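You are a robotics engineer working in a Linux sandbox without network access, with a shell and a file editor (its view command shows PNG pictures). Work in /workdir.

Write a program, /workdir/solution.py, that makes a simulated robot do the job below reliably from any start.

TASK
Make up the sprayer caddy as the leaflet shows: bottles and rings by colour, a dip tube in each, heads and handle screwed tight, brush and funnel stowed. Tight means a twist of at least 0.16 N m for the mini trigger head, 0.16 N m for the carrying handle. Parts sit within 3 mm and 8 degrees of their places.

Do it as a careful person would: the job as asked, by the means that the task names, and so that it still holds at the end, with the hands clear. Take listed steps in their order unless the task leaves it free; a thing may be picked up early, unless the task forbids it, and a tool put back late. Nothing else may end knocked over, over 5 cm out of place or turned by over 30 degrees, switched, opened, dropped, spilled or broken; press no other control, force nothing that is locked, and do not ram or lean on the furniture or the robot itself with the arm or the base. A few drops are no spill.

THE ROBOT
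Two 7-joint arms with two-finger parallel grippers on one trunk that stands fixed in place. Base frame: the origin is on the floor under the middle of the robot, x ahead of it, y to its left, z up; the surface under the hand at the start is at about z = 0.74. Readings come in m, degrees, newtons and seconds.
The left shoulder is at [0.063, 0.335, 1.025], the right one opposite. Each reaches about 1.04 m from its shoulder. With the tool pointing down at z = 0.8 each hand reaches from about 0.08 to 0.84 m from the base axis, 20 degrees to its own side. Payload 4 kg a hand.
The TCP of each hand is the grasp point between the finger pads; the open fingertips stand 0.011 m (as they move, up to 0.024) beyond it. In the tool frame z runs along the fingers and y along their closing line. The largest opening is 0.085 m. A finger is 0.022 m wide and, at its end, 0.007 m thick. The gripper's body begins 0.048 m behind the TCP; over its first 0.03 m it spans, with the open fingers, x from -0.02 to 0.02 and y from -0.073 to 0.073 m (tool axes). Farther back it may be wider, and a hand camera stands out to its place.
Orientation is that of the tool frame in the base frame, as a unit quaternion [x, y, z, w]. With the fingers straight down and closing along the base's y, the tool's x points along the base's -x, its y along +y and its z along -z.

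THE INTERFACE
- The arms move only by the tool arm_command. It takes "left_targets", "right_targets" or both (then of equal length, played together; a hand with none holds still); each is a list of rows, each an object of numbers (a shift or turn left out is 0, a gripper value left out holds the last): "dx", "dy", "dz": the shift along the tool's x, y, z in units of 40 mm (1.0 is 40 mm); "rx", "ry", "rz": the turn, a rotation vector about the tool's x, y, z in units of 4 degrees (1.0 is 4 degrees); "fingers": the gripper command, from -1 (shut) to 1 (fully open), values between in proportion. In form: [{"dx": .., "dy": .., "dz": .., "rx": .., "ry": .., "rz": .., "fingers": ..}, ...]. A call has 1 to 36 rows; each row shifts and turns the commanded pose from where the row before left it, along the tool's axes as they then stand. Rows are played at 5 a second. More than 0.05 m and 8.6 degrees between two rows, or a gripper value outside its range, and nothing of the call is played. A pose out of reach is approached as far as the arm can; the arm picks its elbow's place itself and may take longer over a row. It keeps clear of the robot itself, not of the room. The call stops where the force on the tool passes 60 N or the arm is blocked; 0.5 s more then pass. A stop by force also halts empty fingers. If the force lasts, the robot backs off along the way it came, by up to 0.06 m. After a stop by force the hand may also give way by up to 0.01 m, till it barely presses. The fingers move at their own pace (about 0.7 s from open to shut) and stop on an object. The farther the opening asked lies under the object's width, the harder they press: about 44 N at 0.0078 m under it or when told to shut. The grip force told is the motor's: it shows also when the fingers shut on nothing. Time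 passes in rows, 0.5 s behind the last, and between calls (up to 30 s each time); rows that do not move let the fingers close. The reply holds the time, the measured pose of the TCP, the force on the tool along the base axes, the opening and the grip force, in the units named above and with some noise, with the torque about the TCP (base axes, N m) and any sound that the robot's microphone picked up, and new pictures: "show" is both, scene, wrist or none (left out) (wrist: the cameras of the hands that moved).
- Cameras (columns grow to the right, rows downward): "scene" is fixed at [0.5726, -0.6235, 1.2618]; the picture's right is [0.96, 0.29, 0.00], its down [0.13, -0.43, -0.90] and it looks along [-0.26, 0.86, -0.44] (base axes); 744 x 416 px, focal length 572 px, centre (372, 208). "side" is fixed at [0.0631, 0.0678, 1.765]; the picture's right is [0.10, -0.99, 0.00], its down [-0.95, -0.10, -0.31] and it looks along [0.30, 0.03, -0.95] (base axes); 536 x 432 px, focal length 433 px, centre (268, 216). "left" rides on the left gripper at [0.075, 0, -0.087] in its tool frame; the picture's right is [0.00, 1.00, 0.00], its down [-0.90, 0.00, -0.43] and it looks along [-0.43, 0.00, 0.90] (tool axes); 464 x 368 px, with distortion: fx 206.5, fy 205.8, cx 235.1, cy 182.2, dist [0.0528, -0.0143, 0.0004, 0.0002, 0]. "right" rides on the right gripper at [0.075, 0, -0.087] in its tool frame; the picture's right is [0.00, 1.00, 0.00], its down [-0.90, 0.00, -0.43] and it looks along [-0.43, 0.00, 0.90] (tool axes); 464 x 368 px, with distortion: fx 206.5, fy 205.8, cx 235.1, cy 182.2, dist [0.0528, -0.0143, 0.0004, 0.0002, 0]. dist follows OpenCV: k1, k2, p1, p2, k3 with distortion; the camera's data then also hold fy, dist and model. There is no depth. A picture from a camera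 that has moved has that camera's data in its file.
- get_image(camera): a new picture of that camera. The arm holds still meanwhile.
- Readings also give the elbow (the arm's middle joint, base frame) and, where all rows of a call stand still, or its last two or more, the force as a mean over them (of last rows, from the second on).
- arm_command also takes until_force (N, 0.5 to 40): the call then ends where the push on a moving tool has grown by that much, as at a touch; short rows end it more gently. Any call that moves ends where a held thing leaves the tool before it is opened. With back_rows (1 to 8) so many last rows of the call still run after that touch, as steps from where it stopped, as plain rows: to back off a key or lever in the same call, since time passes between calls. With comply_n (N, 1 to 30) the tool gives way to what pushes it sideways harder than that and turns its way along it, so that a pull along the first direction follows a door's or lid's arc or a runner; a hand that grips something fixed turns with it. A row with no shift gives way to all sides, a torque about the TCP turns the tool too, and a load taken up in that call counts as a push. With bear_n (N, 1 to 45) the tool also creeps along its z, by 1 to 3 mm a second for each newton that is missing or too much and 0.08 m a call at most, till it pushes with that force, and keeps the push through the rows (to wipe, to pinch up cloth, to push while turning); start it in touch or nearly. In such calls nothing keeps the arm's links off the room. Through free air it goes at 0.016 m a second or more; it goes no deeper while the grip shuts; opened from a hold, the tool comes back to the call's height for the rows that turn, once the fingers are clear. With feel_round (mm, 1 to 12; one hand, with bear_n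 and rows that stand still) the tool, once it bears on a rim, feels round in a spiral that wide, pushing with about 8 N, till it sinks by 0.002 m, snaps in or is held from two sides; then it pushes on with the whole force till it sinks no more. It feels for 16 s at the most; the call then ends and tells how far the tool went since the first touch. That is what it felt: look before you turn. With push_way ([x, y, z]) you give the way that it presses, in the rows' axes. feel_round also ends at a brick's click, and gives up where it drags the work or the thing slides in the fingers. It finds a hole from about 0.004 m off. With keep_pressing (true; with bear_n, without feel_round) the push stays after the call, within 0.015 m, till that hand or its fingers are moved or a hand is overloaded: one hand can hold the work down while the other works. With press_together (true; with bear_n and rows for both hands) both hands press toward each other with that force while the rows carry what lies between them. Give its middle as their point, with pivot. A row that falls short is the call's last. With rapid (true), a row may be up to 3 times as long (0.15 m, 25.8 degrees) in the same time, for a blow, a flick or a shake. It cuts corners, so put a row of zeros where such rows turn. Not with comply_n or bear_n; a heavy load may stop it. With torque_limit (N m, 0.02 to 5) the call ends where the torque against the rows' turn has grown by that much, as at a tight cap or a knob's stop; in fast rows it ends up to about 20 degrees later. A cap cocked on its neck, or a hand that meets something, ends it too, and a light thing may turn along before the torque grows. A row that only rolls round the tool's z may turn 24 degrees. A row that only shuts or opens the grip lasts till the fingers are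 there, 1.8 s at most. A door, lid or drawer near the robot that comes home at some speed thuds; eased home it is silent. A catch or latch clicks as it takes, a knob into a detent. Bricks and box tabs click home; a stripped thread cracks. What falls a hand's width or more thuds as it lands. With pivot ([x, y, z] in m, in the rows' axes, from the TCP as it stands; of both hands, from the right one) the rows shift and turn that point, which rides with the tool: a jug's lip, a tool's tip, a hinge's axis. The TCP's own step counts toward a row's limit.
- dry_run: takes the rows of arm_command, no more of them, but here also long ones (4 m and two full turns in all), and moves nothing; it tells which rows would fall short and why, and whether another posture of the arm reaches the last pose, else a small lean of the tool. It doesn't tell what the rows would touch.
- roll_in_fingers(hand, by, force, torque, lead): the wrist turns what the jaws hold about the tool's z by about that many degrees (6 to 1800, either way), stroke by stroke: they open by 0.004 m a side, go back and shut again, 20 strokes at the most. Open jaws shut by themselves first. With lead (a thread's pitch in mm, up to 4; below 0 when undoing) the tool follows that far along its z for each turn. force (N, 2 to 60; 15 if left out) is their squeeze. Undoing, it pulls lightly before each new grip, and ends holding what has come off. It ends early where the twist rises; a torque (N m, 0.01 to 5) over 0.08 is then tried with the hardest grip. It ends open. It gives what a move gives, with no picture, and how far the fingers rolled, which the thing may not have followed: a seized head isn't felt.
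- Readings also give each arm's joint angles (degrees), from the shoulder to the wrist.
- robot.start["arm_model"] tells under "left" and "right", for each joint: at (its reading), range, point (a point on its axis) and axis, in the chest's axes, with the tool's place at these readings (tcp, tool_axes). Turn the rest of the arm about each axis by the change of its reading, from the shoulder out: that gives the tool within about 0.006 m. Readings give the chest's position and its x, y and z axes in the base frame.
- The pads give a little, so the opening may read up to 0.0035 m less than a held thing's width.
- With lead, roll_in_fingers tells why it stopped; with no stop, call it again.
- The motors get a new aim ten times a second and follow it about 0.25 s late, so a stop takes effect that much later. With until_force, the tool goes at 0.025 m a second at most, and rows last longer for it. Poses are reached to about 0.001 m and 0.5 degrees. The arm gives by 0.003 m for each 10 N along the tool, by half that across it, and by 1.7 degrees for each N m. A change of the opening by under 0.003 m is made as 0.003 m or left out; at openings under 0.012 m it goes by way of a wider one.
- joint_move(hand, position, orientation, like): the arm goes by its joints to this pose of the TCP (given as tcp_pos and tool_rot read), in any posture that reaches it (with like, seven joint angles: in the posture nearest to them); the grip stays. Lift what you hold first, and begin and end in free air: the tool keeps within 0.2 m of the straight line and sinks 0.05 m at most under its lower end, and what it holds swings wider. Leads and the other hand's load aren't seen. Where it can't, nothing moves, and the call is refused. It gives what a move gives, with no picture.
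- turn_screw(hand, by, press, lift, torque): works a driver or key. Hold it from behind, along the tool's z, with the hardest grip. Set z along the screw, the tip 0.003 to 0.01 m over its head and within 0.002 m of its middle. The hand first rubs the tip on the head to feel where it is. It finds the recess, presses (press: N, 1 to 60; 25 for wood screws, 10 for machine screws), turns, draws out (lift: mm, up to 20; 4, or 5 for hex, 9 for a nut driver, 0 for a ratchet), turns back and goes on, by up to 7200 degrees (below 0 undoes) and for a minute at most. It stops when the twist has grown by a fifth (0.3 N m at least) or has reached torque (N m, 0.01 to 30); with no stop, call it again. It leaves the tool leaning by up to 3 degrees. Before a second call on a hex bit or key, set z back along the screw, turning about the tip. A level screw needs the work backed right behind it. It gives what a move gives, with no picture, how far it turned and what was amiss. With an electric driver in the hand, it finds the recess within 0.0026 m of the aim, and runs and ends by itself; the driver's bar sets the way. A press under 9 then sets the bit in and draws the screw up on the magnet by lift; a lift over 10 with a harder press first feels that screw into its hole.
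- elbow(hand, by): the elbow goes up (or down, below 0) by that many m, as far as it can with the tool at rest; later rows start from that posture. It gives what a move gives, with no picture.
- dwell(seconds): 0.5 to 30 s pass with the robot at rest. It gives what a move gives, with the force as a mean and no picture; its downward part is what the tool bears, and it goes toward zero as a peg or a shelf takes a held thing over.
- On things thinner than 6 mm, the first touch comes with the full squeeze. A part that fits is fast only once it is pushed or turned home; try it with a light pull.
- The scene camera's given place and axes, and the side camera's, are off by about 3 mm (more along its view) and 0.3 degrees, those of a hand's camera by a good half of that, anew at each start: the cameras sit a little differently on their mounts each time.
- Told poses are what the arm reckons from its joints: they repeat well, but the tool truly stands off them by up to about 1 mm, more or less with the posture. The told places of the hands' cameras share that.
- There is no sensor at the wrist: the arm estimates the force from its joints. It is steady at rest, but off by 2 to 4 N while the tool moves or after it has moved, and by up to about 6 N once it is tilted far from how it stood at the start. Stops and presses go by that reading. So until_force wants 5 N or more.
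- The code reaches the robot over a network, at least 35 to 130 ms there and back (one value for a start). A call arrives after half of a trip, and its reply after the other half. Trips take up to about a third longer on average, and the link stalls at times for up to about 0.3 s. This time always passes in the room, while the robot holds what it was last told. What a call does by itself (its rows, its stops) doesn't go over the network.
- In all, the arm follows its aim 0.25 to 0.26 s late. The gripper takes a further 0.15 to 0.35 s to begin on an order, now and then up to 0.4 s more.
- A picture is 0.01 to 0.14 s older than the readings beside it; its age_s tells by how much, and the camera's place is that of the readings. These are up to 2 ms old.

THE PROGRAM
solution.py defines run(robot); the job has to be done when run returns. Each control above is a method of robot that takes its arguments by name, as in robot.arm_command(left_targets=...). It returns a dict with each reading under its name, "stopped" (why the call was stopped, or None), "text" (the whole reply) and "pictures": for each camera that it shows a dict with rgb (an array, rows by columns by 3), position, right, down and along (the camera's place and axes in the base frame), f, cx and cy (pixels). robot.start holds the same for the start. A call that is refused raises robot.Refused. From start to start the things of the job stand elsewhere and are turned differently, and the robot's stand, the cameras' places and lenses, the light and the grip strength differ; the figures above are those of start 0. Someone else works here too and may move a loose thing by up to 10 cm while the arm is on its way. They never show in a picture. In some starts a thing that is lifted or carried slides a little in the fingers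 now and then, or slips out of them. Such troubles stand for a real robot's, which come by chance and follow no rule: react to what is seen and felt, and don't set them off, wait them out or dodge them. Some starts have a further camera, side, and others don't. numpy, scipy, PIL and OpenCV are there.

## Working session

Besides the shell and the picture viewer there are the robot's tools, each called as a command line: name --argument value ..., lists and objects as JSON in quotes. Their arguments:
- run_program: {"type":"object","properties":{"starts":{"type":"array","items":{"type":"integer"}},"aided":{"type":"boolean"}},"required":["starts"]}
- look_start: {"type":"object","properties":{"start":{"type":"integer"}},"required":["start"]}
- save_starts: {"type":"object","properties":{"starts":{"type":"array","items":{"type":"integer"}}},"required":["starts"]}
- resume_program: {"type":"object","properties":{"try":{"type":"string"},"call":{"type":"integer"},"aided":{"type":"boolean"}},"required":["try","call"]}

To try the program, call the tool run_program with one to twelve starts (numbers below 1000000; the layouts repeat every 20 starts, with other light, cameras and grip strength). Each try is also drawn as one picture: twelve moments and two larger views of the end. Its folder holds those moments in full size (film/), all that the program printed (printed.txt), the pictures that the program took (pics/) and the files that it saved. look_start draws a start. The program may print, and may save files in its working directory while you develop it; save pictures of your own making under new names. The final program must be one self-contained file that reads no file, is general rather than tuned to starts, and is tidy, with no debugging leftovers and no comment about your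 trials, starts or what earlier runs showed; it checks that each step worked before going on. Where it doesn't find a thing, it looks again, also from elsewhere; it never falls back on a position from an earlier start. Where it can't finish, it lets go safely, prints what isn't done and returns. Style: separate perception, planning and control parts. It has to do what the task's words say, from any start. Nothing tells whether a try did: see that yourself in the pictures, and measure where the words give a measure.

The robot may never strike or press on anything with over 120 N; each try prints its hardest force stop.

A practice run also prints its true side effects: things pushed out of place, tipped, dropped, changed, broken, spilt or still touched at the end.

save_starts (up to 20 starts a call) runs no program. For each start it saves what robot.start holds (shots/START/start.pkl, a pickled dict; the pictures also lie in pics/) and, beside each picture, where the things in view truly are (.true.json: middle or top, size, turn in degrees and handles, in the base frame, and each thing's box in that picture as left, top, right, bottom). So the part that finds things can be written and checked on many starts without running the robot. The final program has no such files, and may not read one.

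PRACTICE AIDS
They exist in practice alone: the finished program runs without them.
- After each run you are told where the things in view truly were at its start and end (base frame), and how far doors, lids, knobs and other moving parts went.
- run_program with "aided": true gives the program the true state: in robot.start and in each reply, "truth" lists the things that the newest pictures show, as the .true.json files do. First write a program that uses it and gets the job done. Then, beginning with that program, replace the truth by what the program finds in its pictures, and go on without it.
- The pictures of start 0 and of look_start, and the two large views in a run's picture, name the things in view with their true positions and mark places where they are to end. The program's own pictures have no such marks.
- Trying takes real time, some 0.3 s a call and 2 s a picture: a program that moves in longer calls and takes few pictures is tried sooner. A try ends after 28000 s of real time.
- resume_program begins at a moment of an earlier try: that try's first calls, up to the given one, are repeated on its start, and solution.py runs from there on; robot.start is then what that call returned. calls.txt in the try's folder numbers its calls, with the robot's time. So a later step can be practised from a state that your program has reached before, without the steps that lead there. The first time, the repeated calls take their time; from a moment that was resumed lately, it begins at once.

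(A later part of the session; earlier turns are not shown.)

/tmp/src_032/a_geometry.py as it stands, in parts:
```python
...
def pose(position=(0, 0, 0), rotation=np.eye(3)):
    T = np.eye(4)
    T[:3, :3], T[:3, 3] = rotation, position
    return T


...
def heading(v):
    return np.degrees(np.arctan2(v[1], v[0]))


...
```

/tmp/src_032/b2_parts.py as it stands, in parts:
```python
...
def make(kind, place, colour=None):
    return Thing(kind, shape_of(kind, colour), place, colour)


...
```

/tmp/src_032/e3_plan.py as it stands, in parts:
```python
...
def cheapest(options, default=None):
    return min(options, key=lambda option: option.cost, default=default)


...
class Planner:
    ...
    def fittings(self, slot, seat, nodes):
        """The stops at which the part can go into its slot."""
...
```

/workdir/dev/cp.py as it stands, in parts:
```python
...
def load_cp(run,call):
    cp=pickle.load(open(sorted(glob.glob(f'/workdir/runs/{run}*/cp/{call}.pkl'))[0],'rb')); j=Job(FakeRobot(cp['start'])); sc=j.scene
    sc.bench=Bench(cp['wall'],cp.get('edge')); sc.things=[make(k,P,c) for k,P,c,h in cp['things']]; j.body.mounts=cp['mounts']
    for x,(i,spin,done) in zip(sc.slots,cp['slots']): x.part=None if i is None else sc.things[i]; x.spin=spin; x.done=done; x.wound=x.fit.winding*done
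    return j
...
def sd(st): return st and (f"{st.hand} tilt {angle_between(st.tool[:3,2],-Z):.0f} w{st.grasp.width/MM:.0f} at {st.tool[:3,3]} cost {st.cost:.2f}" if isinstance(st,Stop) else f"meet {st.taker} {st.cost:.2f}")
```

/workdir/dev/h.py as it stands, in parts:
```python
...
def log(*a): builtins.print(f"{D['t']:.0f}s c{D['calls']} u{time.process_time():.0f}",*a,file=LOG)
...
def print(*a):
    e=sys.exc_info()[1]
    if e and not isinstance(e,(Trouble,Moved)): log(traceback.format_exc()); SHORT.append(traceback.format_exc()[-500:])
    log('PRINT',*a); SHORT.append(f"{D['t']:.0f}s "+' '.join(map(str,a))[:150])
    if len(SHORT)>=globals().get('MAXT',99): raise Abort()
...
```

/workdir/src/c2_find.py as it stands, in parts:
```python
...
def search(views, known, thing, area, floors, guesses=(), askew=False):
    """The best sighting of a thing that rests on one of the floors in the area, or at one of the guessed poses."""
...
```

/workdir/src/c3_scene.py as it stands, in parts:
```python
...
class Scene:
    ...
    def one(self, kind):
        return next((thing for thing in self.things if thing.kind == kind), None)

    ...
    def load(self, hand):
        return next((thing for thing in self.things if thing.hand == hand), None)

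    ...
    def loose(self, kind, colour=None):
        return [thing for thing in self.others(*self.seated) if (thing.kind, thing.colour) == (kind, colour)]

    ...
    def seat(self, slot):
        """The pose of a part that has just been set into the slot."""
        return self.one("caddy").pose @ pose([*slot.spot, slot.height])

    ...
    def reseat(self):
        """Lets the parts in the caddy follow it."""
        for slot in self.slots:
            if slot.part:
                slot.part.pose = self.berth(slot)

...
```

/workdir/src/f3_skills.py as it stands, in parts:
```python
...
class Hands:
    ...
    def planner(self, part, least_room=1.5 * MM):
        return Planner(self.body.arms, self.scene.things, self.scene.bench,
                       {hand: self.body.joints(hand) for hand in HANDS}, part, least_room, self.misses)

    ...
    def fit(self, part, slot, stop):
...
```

View /workdir/v/m.png

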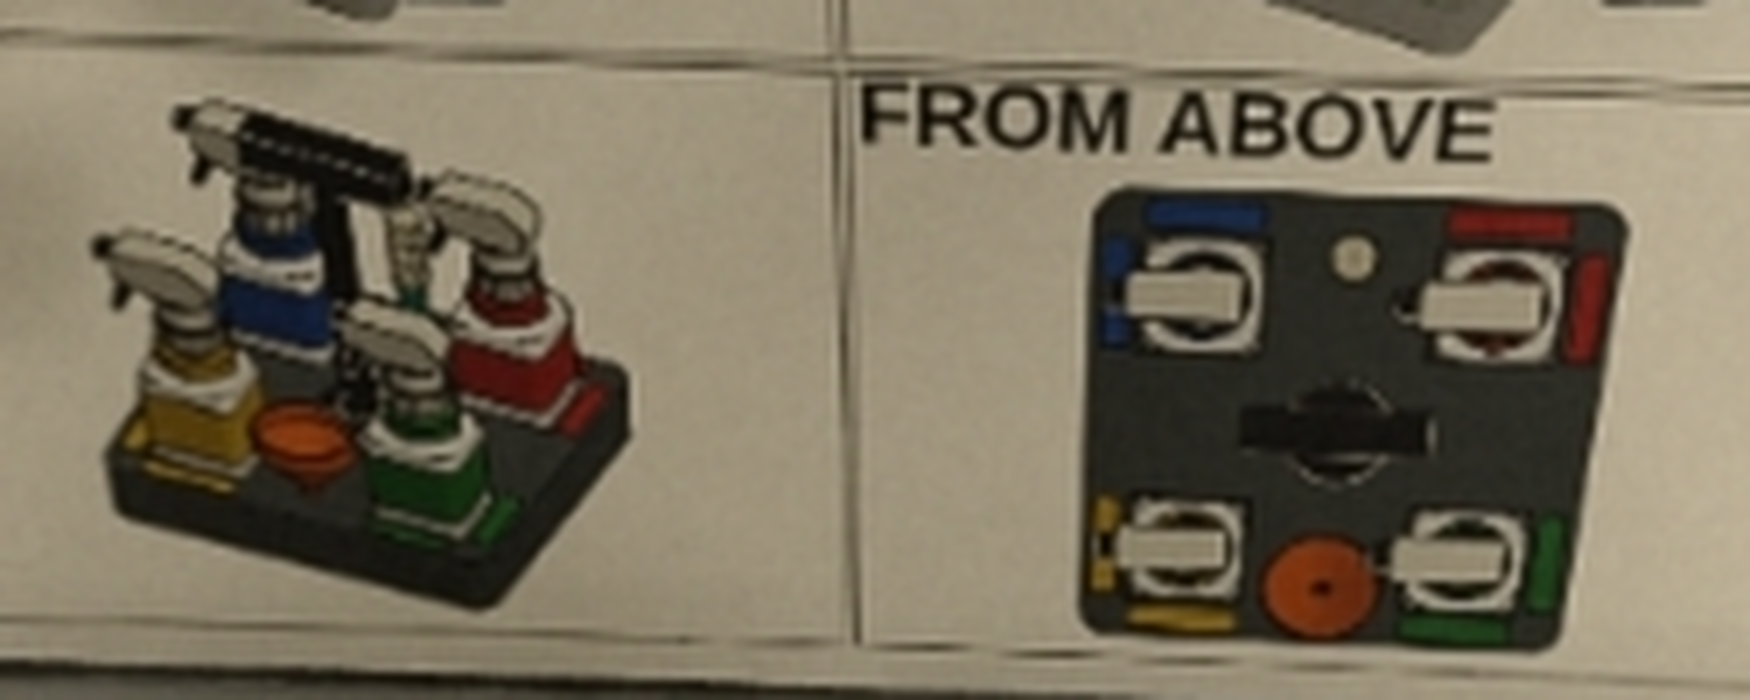

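```bash
cd /workdir; cat > dev/t76.py <<'E'
from cp import *
import re
runs=sorted(glob.glob('/workdir/runs/032_start*'))+sorted(glob.glob('/workdir/runs/031_start*'))
for d in runs[int(sys.argv[1])::2]:
    L=open(d+'/log.txt').read().split('\n'); run=d.split('/')[-1]
    k=[i for i,l in enumerate(L) if 'DONE handle' in l]
    if not k: continue
    call=int(L[k[0]+1].split()[-1]); j=load_cp(run,call); sc=j.scene
    if not sc.one('caddy'): continue
    out=f"{run} caddy {sc.one('caddy').pose[:2,3]} yaw {heading(sc.one('caddy').pose[:3,0]):.0f}"
    for mode in ('as run','leaflet'):
        if mode=='leaflet':
            for s in sc.slots:
                if s.fit.thread: s.spin=180
            sc.reseat()
        for kind in ('funnel','brush'):
            slot=sc.slot(kind,None); part=(sc.loose(kind) or [make(kind,pose([0,0,2]))])[0]; p=j.hands.planner(part)
            ends=p.fittings(slot,sc.seat(slot),p.nodes); b=cheapest(ends.values())
            plan=p.plan(slot,sc.seat(slot))
            out+=f"\n   {mode:8s}{kind:7s} n{len(ends)} {sd(b)} way {b and (b.way*1000).round()} open {b and b.opening:.3f} plan {plan.cost:.2f}" if b else f"\n   {mode} {kind} NONE"
    print(out,flush=True)
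E
cd dev; (python3 t76.py 0 > /tmp/a0 2>&1 & python3 t76.py 1 > /tmp/a1 2>&1; wait); cat /tmp/a0 /tmp/a1 | sed 's/ at \[[^]]*\]//' | cut -c1-130
```

```text
032_start45 caddy [0.541 0.087] yaw -92
   as run  funnel  n4 left tilt 0 w5 cost 0.31 way [ 0.  0. 70.] open 0.019 plan 0.78
   as run  brush   n12 right tilt 0 w15 cost 0.27 way [ 0.  0. 70.] open 0.029 plan 0.50
   leaflet funnel  n4 left tilt 0 w5 cost 0.68 way [-70.   2.  10.] open 0.013 plan 1.15
   leaflet brush   n6 left tilt 0 w15 cost 0.46 way [ 0.  0. 70.] open 0.023 plan 0.66
032_start47 caddy [0.581 0.144] yaw -122
   as run  funnel  n4 left tilt 0 w5 cost 0.36 way [ 0.  0. 70.] open 0.019 plan 0.75
   as run  brush   n8 left tilt 0 w15 cost 0.27 way [ 0.  0. 70.] open 0.029 plan 0.50
   leaflet funnel  n4 left tilt 0 w5 cost 0.73 way [-60.  37.  10.] open 0.013 plan 1.12
   leaflet brush   n4 left tilt 0 w15 cost 0.49 way [ 0.  0. 70.] open 0.023 plan 0.73
032_start49 caddy [0.481 0.104] yaw -95
   as run  funnel  n4 left tilt 0 w5 cost 0.37 way [ 0.  0. 70.] open 0.019 plan 0.77
   as run  brush   n12 left tilt 15 w15 cost 0.30 way [ 0.  0. 70.] open 0.029 plan 0.49
   leaflet funnel  n4 left tilt 0 w5 cost 0.74 way [-70.   7.  10.] open 0.019 plan 1.13
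   leaflet brush   n8 left tilt 0 w15 cost 0.42 way [ 0.  0. 70.] open 0.023 plan 0.61
032_start51 caddy [0.579 0.118] yaw -98
   as run  funnel  n4 left tilt 0 w5 cost 0.35 way [ 0.  0. 70.] open 0.019 plan 0.69
   as run  brush   n6 left tilt 0 w15 cost 0.44 way [ 0.  0. 70.] open 0.023 plan 0.57
   leaflet funnel  n4 left tilt 0 w5 cost 0.74 way [-69.   9.  10.] open 0.019 plan 1.06
   leaflet brush   n4 left tilt 0 w15 cost 0.42 way [ 0.  0. 70.] open 0.023 plan 0.55
032_start53 caddy [0.545 0.068] yaw 85
   as run  funnel  n4 left tilt 0 w5 cost 0.34 way [ 0.  0. 70.] open 0.019 plan 0.67
   as run  brush   n32 left tilt 15 w15 cost 0.17 way [ 0.  0. 70.] open 0.029 plan 0.46
   leaflet funnel  n2 left tilt 0 w5 cost 0.73 way [70. -6. 10.] open 0.019 plan 1.19
   leaflet brush   n28 left tilt 0 w15 cost 0.42 way [ 0.  0. 70.] open 0.023 plan 0.58
031_start34 caddy [0.552 0.107] yaw -86
   as run  funnel  n4 left tilt 0 w5 cost 0.35 way [ 0.  0. 70.] open 0.019 plan 0.67
   as run  brush   n6 left tilt 0 w15 cost 0.31 way [ 0.  0. 70.] open 0.029 plan 0.48
   leaflet funnel  n4 right tilt 0 w5 cost 0.73 way [-70.  -5.  10.] open 0.013 plan 1.03
   leaflet brush   n4 left tilt 0 w15 cost 0.42 way [ 0.  0. 70.] open 0.023 plan 0.60
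031_start37 caddy [0.596 0.102] yaw -96
   as run  funnel  n4 left tilt 0 w5 cost 0.35 way [ 0.  0. 70.] open 0.019 plan 0.67
   as run  brush   n8 left tilt 0 w15 cost 0.38 way [ 0.  0. 70.] open 0.029 plan 0.51
   leaflet funnel  n4 left tilt 0 w5 cost 0.74 way [-70.   7.  10.] open 0.019 plan 1.04
   leaflet brush   n4 left tilt 0 w15 cost 0.42 way [ 0.  0. 70.] open 0.023 plan 0.56
031_start39 caddy [0.529 0.201] yaw -97
   as run  funnel  n4 left tilt 0 w5 cost 0.33 way [ 0.  0. 70.] open 0.019 plan 1.93
   as run  brush   n6 left tilt 0 w15 cost 0.37 way [ 0.  0. 70.] open 0.029 plan 0.45
   leaflet funnel  n4 left tilt 0 w5 cost 0.69 way [-69.   9.  10.] open 0.013 plan 2.29
   leaflet brush   n4 left tilt 0 w15 cost 0.46 way [ 0.  0. 70.] open 0.023 plan 0.55
031_start41 caddy [0.538 0.206] yaw -66
   as run  funnel  n4 left tilt 0 w5 cost 0.33 way [ 0.  0. 70.] open 0.019 plan 0.63
   as run  brush   n12 left tilt 15 w15 cost 0.25 way [ 0.  0. 70.] open 0.029 plan 0.42
   leaflet funnel  n4 left tilt 0 w5 cost 0.67 way [-64. -28.  10.] open 0.019 plan 0.97
   leaflet brush   n10 left tilt 0 w15 cost 0.44 way [ 0.  0. 70.] open 0.023 plan 0.51
031_start43 caddy [0.527 0.149] yaw -91
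   as run  funnel  n4 left tilt 0 w5 cost 0.32 way [ 0.  0. 70.] open 0.019 plan 2.11
   as run  brush   n6 left tilt 0 w15 cost 0.50 way [ 0.  0. 70.] open 0.023 plan 0.59
   leaflet funnel  n4 left tilt 0 w5 cost 0.68 way [-70.   1.  10.] open 0.013 plan 2.47
   leaflet brush   n4 left tilt 0 w15 cost 0.46 way [ 0.  0. 70.] open 0.023 plan 0.55
032_start46 caddy [0.481 0.106] yaw -94
   as run  funnel  n4 left tilt 0 w5 cost 0.32 way [ 0.  0. 70.] open 0.019 plan 0.70
   as run  brush   n10 right tilt 0 w15 cost 0.33 way [ 0.  0. 70.] open 0.029 plan 0.41
   leaflet funnel  n4 left tilt 0 w5 cost 0.69 way [-70.   5.  10.] open 0.013 plan 1.06
   leaflet brush   n8 left tilt 0 w15 cost 0.47 way [ 0.  0. 70.] open 0.023 plan 0.59
032_start48 caddy [0.552 0.099] yaw -149
   as run  funnel  n4 left tilt 0 w5 cost 0.35 way [ 0.  0. 70.] open 0.019 plan 0.75
   as run  brush   n22 right tilt 15 w15 cost 0.19 way [ 0.  0. 70.] open 0.029 plan 0.40
   leaflet funnel  n4 left tilt 0 w5 cost 0.68 way [-36.  60.  10.] open 0.019 plan 1.08
   leaflet brush   n10 right tilt 0 w15 cost 0.39 way [ 0.  0. 70.] open 0.023 plan 0.50
032_start50 caddy [0.577 0.101] yaw -90
   as run  funnel  n4 left tilt 0 w5 cost 0.36 way [ 0.  0. 70.] open 0.019 plan 0.67
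   as run  brush   n6 left tilt 0 w15 cost 0.32 way [ 0.  0. 70.] open 0.029 plan 0.46
   leaflet funnel  n4 right tilt 0 w5 cost 0.73 way [-70.   0.  10.] open 0.013 plan 1.04
   leaflet brush   n4 left tilt 0 w15 cost 0.43 way [ 0.  0. 70.] open 0.023 plan 0.57
032_start52 caddy [0.504 0.089] yaw -98
   as run  funnel  n4 left tilt 0 w5 cost 0.37 way [ 0.  0. 70.] open 0.019 plan 0.82
   as run  brush   n10 left tilt 15 w15 cost 0.31 way [ 0.  0. 70.] open 0.029 plan 0.46
   leaflet funnel  n4 left tilt 0 w5 cost 0.74 way [-69.   9.  10.] open 0.019 plan 1.18
   leaflet brush   n6 left tilt 0 w15 cost 0.42 way [ 0.  0. 70.] open 0.023 plan 0.60
032_start56 caddy [0.573 0.224] yaw -81
   as run  funnel  n4 left tilt 0 w5 cost 0.33 way [ 0.  0. 70.] open 0.019 plan 0.64
   as run  brush   n6 left tilt 0 w15 cost 0.32 way [ 0.  0. 70.] open 0.029 plan 0.42
   leaflet funnel  n4 left tilt 0 w5 cost 0.69 way [-69. -11.  10.] open 0.013 plan 1.00
   leaflet brush   n4 left tilt 0 w15 cost 0.47 way [ 0.  0. 70.] open 0.023 plan 0.56
031_start35 caddy [0.476 0.108] yaw -95
   as run  funnel  n4 left tilt 0 w5 cost 0.36 way [ 0.  0. 70.] open 0.019 plan 0.68
   as run  brush   n10 left tilt 15 w15 cost 0.42 way [ 0.  0. 70.] open 0.029 plan 0.80
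   leaflet funnel  n4 right tilt 0 w5 cost 0.75 way [-70.   6.  10.] open 0.013 plan 1.05
   leaflet brush   n8 left tilt 0 w15 cost 0.43 way [ 0.  0. 70.] open 0.023 plan 0.83
031_start38 caddy [0.518 0.125] yaw -88
   as run  funnel  n4 right tilt 0 w5 cost 0.36 way [ 0.  0. 70.] open 0.019 plan 0.79
   as run  brush   n16 left tilt 0 w15 cost 0.02 way [ 0.  0. 70.] open 0.029 plan 0.18
   leaflet funnel  n4 left tilt 0 w5 cost 0.74 way [-70.  -2.  10.] open 0.019 plan 1.16
   leaflet brush   n12 left tilt 0 w15 cost 0.07 way [ 0.  0. 70.] open 0.029 plan 0.23
031_start40 caddy [0.433 0.194] yaw -97
   as run  funnel  n4 left tilt 0 w5 cost 0.33 way [ 0.  0. 70.] open 0.019 plan 0.67
   as run  brush   n12 left tilt 30 w15 cost 0.45 way [ 0.  0. 70.] open 0.029 plan 0.53
   leaflet funnel  n4 left tilt 0 w5 cost 0.70 way [-70.   8.  10.] open 0.013 plan 1.04
   leaflet brush   n8 left tilt 0 w15 cost 0.47 way [ 0.  0. 70.] open 0.023 plan 0.60
031_start42 caddy [0.574 0.145] yaw -85
   as run  funnel  n4 left tilt 0 w5 cost 0.32 way [ 0.  0. 70.] open 0.019 plan 0.69
   as run  brush   n6 left tilt 0 w15 cost 0.47 way [ 0.  0. 70.] open 0.023 plan 0.63
   leaflet funnel  n4 left tilt 0 w5 cost 0.69 way [-70.  -6.  10.] open 0.013 plan 1.05
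   leaflet brush   n4 left tilt 0 w15 cost 0.47 way [ 0.  0. 70.] open 0.023 plan 0.62
031_start44 caddy [0.556 0.174] yaw 86
   as run  funnel  n2 left tilt 0 w5 cost 0.34 way [ 0.  0. 70.] open 0.019 plan 0.66
   as run  brush   n32 right tilt 0 w15 cost 0.13 way [ 0.  0. 70.] open 0.029 plan 0.33
   leaflet funnel  n2 left tilt 0 w5 cost 0.72 way [70. -5. 10.] open 0.019 plan 1.04
   leaflet brush   n32 left tilt 0 w15 cost 0.10 way [ 0.  0. 70.] open 0.029 plan 0.12
```

```bash
cd /workdir; cat > dev/t77.py <<'E'
import glob,re,pickle,numpy as np
P=['green','yellow','red','blue']; R=[];H=[]
wrap=lambda a,p=360:(a+p/2)%p-p/2
for d in sorted(glob.glob('/workdir/runs/03[012]_start*')):
    L=open(d+'/log.txt').read().split('\n')
    for i,l in enumerate(L):
        m=re.search(r'THREAD True sunk ([-\d.]+) wound (\d+)',l)
        if m: first=int(m.group(2))
        m=re.search(r'tight (\w+) from (\S+) turned (\d+) spin (\S+)',l)
        if m: kind=m.group(1); start=float(m.group(2))+first*(kind=='head'); turned=int(m.group(3))
        m=re.search(r'DONE (head at the (\w+) pocket|handle)',l)
        if m and 'CHECKPOINT' in L[i+1]:
            cp=pickle.load(open(d+'/cp/'+L[i+1].split()[-1]+'.pkl','rb'))
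            k=12+P.index(m.group(2)) if m.group(2) else 16
            (R if m.group(2) else H).append((turned,round(wrap(cp['slots'][k][1]-start),1)))
R=np.array(sorted(R)); print(' '.join(f'{a:.0f}:{b:.0f}' for a,b in R)); print(' '.join(f'{a:.0f}:{b:.0f}' for a,b in sorted(H)))
E
python3 dev/t77.py
```

```text
716:5 716:5 716:6 717:4 717:4 717:4 717:4 717:4 717:4 717:4 717:5 717:6 717:6 717:6 717:6 717:7 718:5 720:1 721:0 721:0 721:1 721:1 721:2 721:2 721:2 721:3 721:4 721:4 721:4 721:7 722:4 724:-2 724:-0 725:-1 725:-0 734:-12 736:-14 737:-16 738:-16 739:-18 739:-18 741:-21 741:-20 741:-19 741:-19 741:-19 741:-19 742:-21 742:-21 742:-21 742:-20 742:-20 742:-20 742:-19 743:-22 744:-22 745:-25 745:-24 745:-24 745:-24 745:-24 745:-24 745:-23 745:-23 745:-23 745:-23 745:-23 745:-23 745:-22 745:-22 745:-22 745:-22 745:-22 746:-25 746:-23 746:-23 746:-22 749:-29 749:-28 749:-28 749:-28 749:-28 749:-28 749:-28 749:-27 749:-27 749:-27 749:-27 749:-27 749:-26 749:-26 749:-26 749:-26 749:-25 749:-25 749:-25 749:-24 750:-26 753:-31 753:-31 753:-31 753:-31 753:-30 753:-30 753:-29 753:-29 753:-28 753:-28 753:-27 753:-27 753:-27 757:-34 757:-33 758:-34 765:-42 839:-114
1080:-1 1080:-0 1080:-0 1081:-1 1081:-0 1081:-0 1081:-0 1081:0 1081:0 1081:0 1081:0 1081:0 1081:0 1081:0 1083:-1 1083:-0 1084:-1 1084:-0 1084:0 1084:0 1084:0 1085:-0 1085:-0 1085:0 1085:-0 1085:0 1085:0 1088:-0 1089:-0
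```

```bash
cd /workdir && ls && wc -l src/*.py && cat dev/cfg.py && cat dev/mk.py && cat dev/h.py
```

```text
dev
pics
runs
shots
solution.py
src
start0
v
   103 src/a_geometry.py
   180 src/b1_solids.py
   265 src/b2_parts.py
   290 src/c1_vision.py
   318 src/c2_find.py
   322 src/c3_scene.py
   103 src/d_arm.py
   206 src/e1_space.py
    91 src/e2_grasps.py
   302 src/e3_plan.py
   113 src/f1_body.py
   128 src/f2_moves.py
   411 src/f3_skills.py
   202 src/g_job.py
  3034 total
RESUME=None; MAXT=30; ONLY=lambda x: True; NOSIDE=False
import sys,glob
parts=[open(f).read().strip('\n') for f in sorted(glob.glob('/workdir/src/*.py'))]+[open('/workdir/dev/'+f).read() for f in sys.argv[1:]]
open('/workdir/solution.py','w').write('\n\n\n'.join(parts)+'\n')
# ---- development harness ----
import sys,time,pickle,os,traceback,builtins,resource
np.set_printoptions(precision=4,suppress=True,linewidth=200,legacy='1.25')
D=dict(calls=0,pics=0,t=0,job=None,truth=[],n=0); LOG=open('log.txt','w',buffering=1); VIEWS=open('views.pkl','wb'); T0=time.time()
def log(*a): builtins.print(f"{D['t']:.0f}s c{D['calls']} u{time.process_time():.0f}",*a,file=LOG)
SHORT=[]
class Abort(BaseException): pass
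def print(*a):
    e=sys.exc_info()[1]
    if e and not isinstance(e,(Trouble,Moved)): log(traceback.format_exc()); SHORT.append(traceback.format_exc()[-500:])
    log('PRINT',*a); SHORT.append(f"{D['t']:.0f}s "+' '.join(map(str,a))[:150])
    if len(SHORT)>=globals().get('MAXT',99): raise Abort()
class Proxy:
    def __init__(s,r): s.r=r; s.start=r.start; s.Refused=r.Refused
    def __getattr__(s,n):
        def f(**k):
            try: r=getattr(s.r,n)(**k)
            except s.Refused as e: log('REFUSED',n,str(e)[:200]); raise
            finally: D['calls']+=1
            D['t']=r.get('time_s',D['t'])
            if r.get('truth'): t=r['truth']; D['truth']=t['things'] if isinstance(t,dict) else t
            if n=='get_image': D['pics']+=1
            else:
                h=k.get('hand') or ('left' if 'left_targets' in k else 'right'); rows=k.get(h+'_targets',[])
                extra=[l[:160] for l in r['text'].split('\n') if not l.startswith(('left_','right_','chest','time_s')) and not any(w in l for w in('joints allow','stops so far','hardest press of'))]
                log('   .',n[:5],h[0],len(rows),{a:b for a,b in k.items() if a in('until_force','bear_n','torque_limit')} or '',np.array(r[h+'_tcp_pos']),'F',r[h+'_force'],'Mz',r[h+'_torque'][2],'w',r[h+'_opening'],r[h+'_grasp_force'],'q',np.round(r[h+'_joint angles']).astype(int),*extra)
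            return r
        return f
def dump_things(): return [(t.kind,t.pose.copy(),t.colour,t.hand) for t in D['job'].scene.things]
def picture(tag,view,things,others):
    os.makedirs('ov',exist_ok=True); t=things[0]; c=carry(view.placed(t),t.shape.centre); u,d=view.project(c); r=max(28,min(200,1.5*t.shape.radius*view.focal[0]/max(d,.03))); k=300/(2*r)
    im=cv2.warpAffine(view.rgb,np.array([[k,0,150-k*u[0]],[0,k,150-k*u[1]]]),(300,300),flags=cv2.INTER_CUBIC)
    for t in things:
        for p in visible_edges(view,t,others,step=max(1.5,5/k))[1]: cv2.circle(im,tuple(np.round(((p-u)*k+150)*16).astype(int)),12,(255,0,255),-1,cv2.LINE_AA,4)
    D['n']+=1; cv2.putText(im,f"{D['n']} {tag}",(3,14),0,.45,(255,255,0),1); cv2.imwrite(f"ov/{D['n']:03d}.jpg",im[...,::-1]); return f"ov{D['n']}"
def wrap_method(cls,name,after=None,before=None):
    f=getattr(cls,name)
    def g(self,*a,**k):
        b=before(self,*a,**k) if before else None
        r=f(self,*a,**k)
        if after: after(self,r,b,*a,**k)
        return r
    setattr(cls,name,g)
def dp(A,B): return f"d{((B[:3,3]-A[:3,3])*1000).round(1)} r{np.degrees(rotation_vector(B[:3,:3]@A[:3,:3].T)).round(1)}"
def terr(thing,P):
    c=carry(P,thing.shape.centre); k=[t for t in D['truth'] if thing.kind in t['name'] and (not thing.colour or thing.colour in t['name'])]
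    k=min(k,key=lambda t:np.linalg.norm(np.array(t['centre'])-c),default=None)
    return '' if k is None or np.linalg.norm(k['centre']-c)>.05 else f"truth-est {((k['centre']-c)*1000).round(1)} tilt {k.get('tilt')}"
def sg(s): return f"m{s.match:.2f} s{s.support:.2f}"
def _view(self,r,b,camera,pic):
    r.index=D['pics']; pickle.dump((r.index,camera,{k:v for k,v in pic.items() if k!='rgb'},cv2.imencode('.png',r.rgb)[1],self.mounts.get(camera,np.eye(4)),r.tools,r.openings,r.table_colour,dump_things() if D['job'] else []),VIEWS); VIEWS.flush()
wrap_method(Body,'view',_view)
wrap_method(Body,'calibrate',lambda s,r,b,h,v:log('calib',h,(r[:3,3]*1000).round(2)))
_search=search
def search(views,known,thing,*a,**k):
    r=_search(views,known,thing,*a,**k); v=min(views,key=lambda v:np.linalg.norm(v.project(r.thing.centre)[0]-[232,150])+1e3*(v.hand is None))
    log('search',r.thing.name,sg(r),r.credible,r.edges,r.thing.centre,f'tilt {angle_between(r.thing.pose[:3,2],Z):.0f}',terr(r.thing,r.thing.pose),picture('find '+sg(r),v,[r.thing],known)); return r
_examine=examine
def examine(*a,**k): D['last']=r=_examine(*a,**k); return r
_judge=judge
def judge(*a):
    last=D['last']; r=_judge(*a); D['judged']=r
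    if r.thing.hand is None: D['last']=last; r.in_sight and r.support<.4 and log(' latest',r.thing.name,sg(r))
    return r
_polish=polish
def polish(*a,**k): D['last']=r=_polish(*a,**k); return r
wrap_method(Scene,'recheck',lambda s,r,b,t,v,near:log(' recheck',t.name,r,sg(D['last']),dp(b,t.pose),terr(t,t.pose),f'v{v[-1].index}',picture('re '+sg(D['last']),v[-1],[t],s.things) if (not r or t is D.get('target')) else ''),lambda s,t,v,near:t.pose.copy())
wrap_method(Scene,'measure_load',lambda s,r,b,t,v,h:log(' load',t.name,sg(r),dp(b[0],r.thing.pose),(t.pose[:3,3]*1000).round(1),terr(t,v.placed(t)),f'v{v.index}','SLID'*(h.pose is not b[0]),f'px{v.shift(t.at(b[1],t.hand),t):.1f}',picture('load '+sg(r),v,[r.thing],s.others(t))),lambda s,t,v,h:(h.pose,t.pose.copy()))
wrap_method(Scene,'measure_offered',lambda s,r,b,t,v,o:log(' offered',t.name,sg(r),dp(t.pose,r.thing.pose),f'v{v[-1].index}',picture('offer '+sg(r),v[-1],[r.thing],s.others(t))))
wrap_method(Scene,'aim',lambda s,r,b,slot,v:log(' aim',r[:3,3],dp(s.seat(slot),r),v and picture('aim',v[-1],[x.part for x in s.slots[::-1] if x.pocket==slot.pocket and x.part and slot.kind in ON_BOTTLE] or [s.one('caddy')],s.things)))
wrap_method(Scene,'inspect',lambda s,r,b,slot,v:log(' inspect',slot.name,r,sg(D['last']),dp(slot.part.pose,D['last'].thing.pose),terr(slot.part,slot.part.pose),f'v{v[-1].index}',picture('insp '+sg(D['last']),v[-1],[D['last'].thing],s.others(slot.part))))
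wrap_method(Hands,'put_away',None,lambda s,p:log('PUTAWAY',p.name))
wrap_method(Hands,'go_on',None,lambda s,slot:log('RETIGHTEN',slot.name))
def sd(st): return f"{st.hand} tilt {angle_between(st.tool[:3,2],-Z):.0f} w{st.grasp.width/MM:.0f} at {st.tool[:3,3]} cost {st.cost:.2f} open {st.opening:.3f} rise {st.rise:.3f}"
wrap_method(Hands,'take',None,lambda s,p,st,lr:(D.update(target=p),log('TAKE',p.name,sd(st),lr)))
wrap_method(Hands,'hand_over',None,lambda s,p,m:log('HANDOVER',p.name,m.taker,m.place[:3,3],f'{m.cost:.2f}'))
wrap_method(Hands,'set_down',None,lambda s,p,st:log('SETDOWN',p.name,sd(st)))
wrap_method(Hands,'fit',lambda s,r,b,p,slot,st:(log('DONE',slot.name),checkpoint()),lambda s,p,slot,st:log('FIT',slot.name,sd(st)))
wrap_method(Hands,'press_in',lambda s,r,b,p,slot,st:log(' in:',slot.kind,r,'calls',D['calls']-b,dp(st.tool,s.body.tool(st.hand)),'seat',st.place[:3,3]),lambda *a:D['calls'])
wrap_method(Hands,'tighten',lambda s,r,b,slot,*a:log(' tight',slot.kind,f'from {b:.0f} turned {slot.wound:.0f} spin {wrap(slot.spin):.0f}'),lambda s,slot,*a:slot.spin)
wrap_method(Hands,'wind',lambda s,r,b,slot,h,*a,**k:log(f'  wind {slot.wound:.1f} twist {s.body.twist(h)} w{s.body.opening(h)}'))
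wrap_method(Body,'track',None,lambda s,h,g,*a:log('    . off',((s.tool(h)[:3,3]-g[:3,3])*1000).round(1)) if gap(s.tool(h),g)>.0012 else 0)
wrap_method(Job,'hunt',lambda s,r,b,*a:log('HUNT',*a,s.wanted(*a)))
wrap_method(Hands,'has_caught',lambda s,r,b,*a:log(' CAUGHT',r))
wrap_method(Hands,'start_thread',lambda s,r,b,slot,h,a:log(' THREAD',r,f'sunk {(b-s.body.tool(h)[2,3])*1000:.1f} wound {slot.wound:.0f}'),lambda s,slot,h,a:s.body.tool(h)[2,3])
if globals().get('WITNESS'): wrap_method(Hands,'press_in',None,lambda s,p,slot,st:slot.kind in WITNESS and log(' witness',slot.kind,f"v{s.body.look('scene').index}"))
if globals().get('PULL'): wrap_method(Hands,'start_thread',lambda s,r,b,slot,h,a:r and slot.pocket in PULL and s.has_caught(slot,h))
wrap_method(Scene,'register',lambda s,r,b,v:log(' register',r,sg(D['last']),((v.pose[:3,3]-b[:3,3])*1000).round(1)),lambda s,v:v.pose.copy())
wrap_method(Scene,'cross_check',lambda s,r,b,t,o,a,h:log(' cross',t.name,t.pose is not b,sg(D['last']),D['last'].edges,dp(a.tools[t.hand]@b,a.tools[t.hand]@D['last'].thing.pose),f'v{o.index} v{a.index}',picture('cross '+sg(D['last']),a,[D['last'].thing],s.others(t))),lambda s,t,*a:t.pose)
def checkpoint():
    j=D['job']; sc=j.scene; os.makedirs('cp',exist_ok=True)
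    pickle.dump(dict(things=dump_things(),slots=[(sc.things.index(x.part) if x.part else None,x.spin,x.done) for x in sc.slots],wall=sc.bench.wall,edge=sc.bench.edge,mounts=j.body.mounts,colours=j.body.table_colours,start={k:v for k,v in D['start'].items() if k not in('pictures','truth')},calls=D['calls']),open(f"cp/{D['calls']}.pkl",'wb')); log('CHECKPOINT',D['calls'])
wrap_method(Job,'survey',lambda s,r,b:(log('SURVEYED wall',s.scene.bench,len(s.scene.things)),checkpoint()))
def run(robot):
    cv2.setNumThreads(1); p=Proxy(robot); D['start']=robot.start; cp=None
    log('cameras',list(robot.start['pictures']))
    if globals().get('NOSIDE'): robot.start['pictures'].pop('side',None)
    if RESUME:
        cp=pickle.load(open(f'/workdir/runs/{RESUME[0]}/cp/{RESUME[1]}.pkl','rb')); D['start']=p.start=cp['start']; D['calls']=cp['calls']
    try:
        D['job']=j=Job(p)
        if cp:
            j.body.readings=robot.start; j.body.aims={h:j.body.tool(h) for h in HANDS}; sc=j.scene; sc.bench=Bench(cp['wall'],cp.get('edge')); sc.things=[make(k,P,c) for k,P,c,h in cp['things']]; j.body.mounts=cp['mounts']; j.body.table_colours=cp['colours']; j.survey=lambda:None
            for x,(i,spin,done) in zip(sc.slots,cp['slots']): x.part=None if i is None else sc.things[i]; x.spin=spin; x.done=done; x.wound=x.fit.winding*done
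        if 'ONLY0' in globals(): globals()['ONLY']=ONLY0(j)
        for x in j.scene.slots:
            if not ONLY(x): x.failures=99
        if 'setup' in globals(): setup(j)
        j.run()
    except Abort: pass
    except Exception: log(traceback.format_exc()); SHORT.append(traceback.format_exc()[-900:])
    builtins.print('\n'.join(SHORT[-14:]),f"\nsim {D['t']:.0f} cpu {time.process_time():.0f} real {time.time()-T0:.0f} calls {D['calls']} mem {resource.getrusage(0).ru_maxrss//1024}")
```

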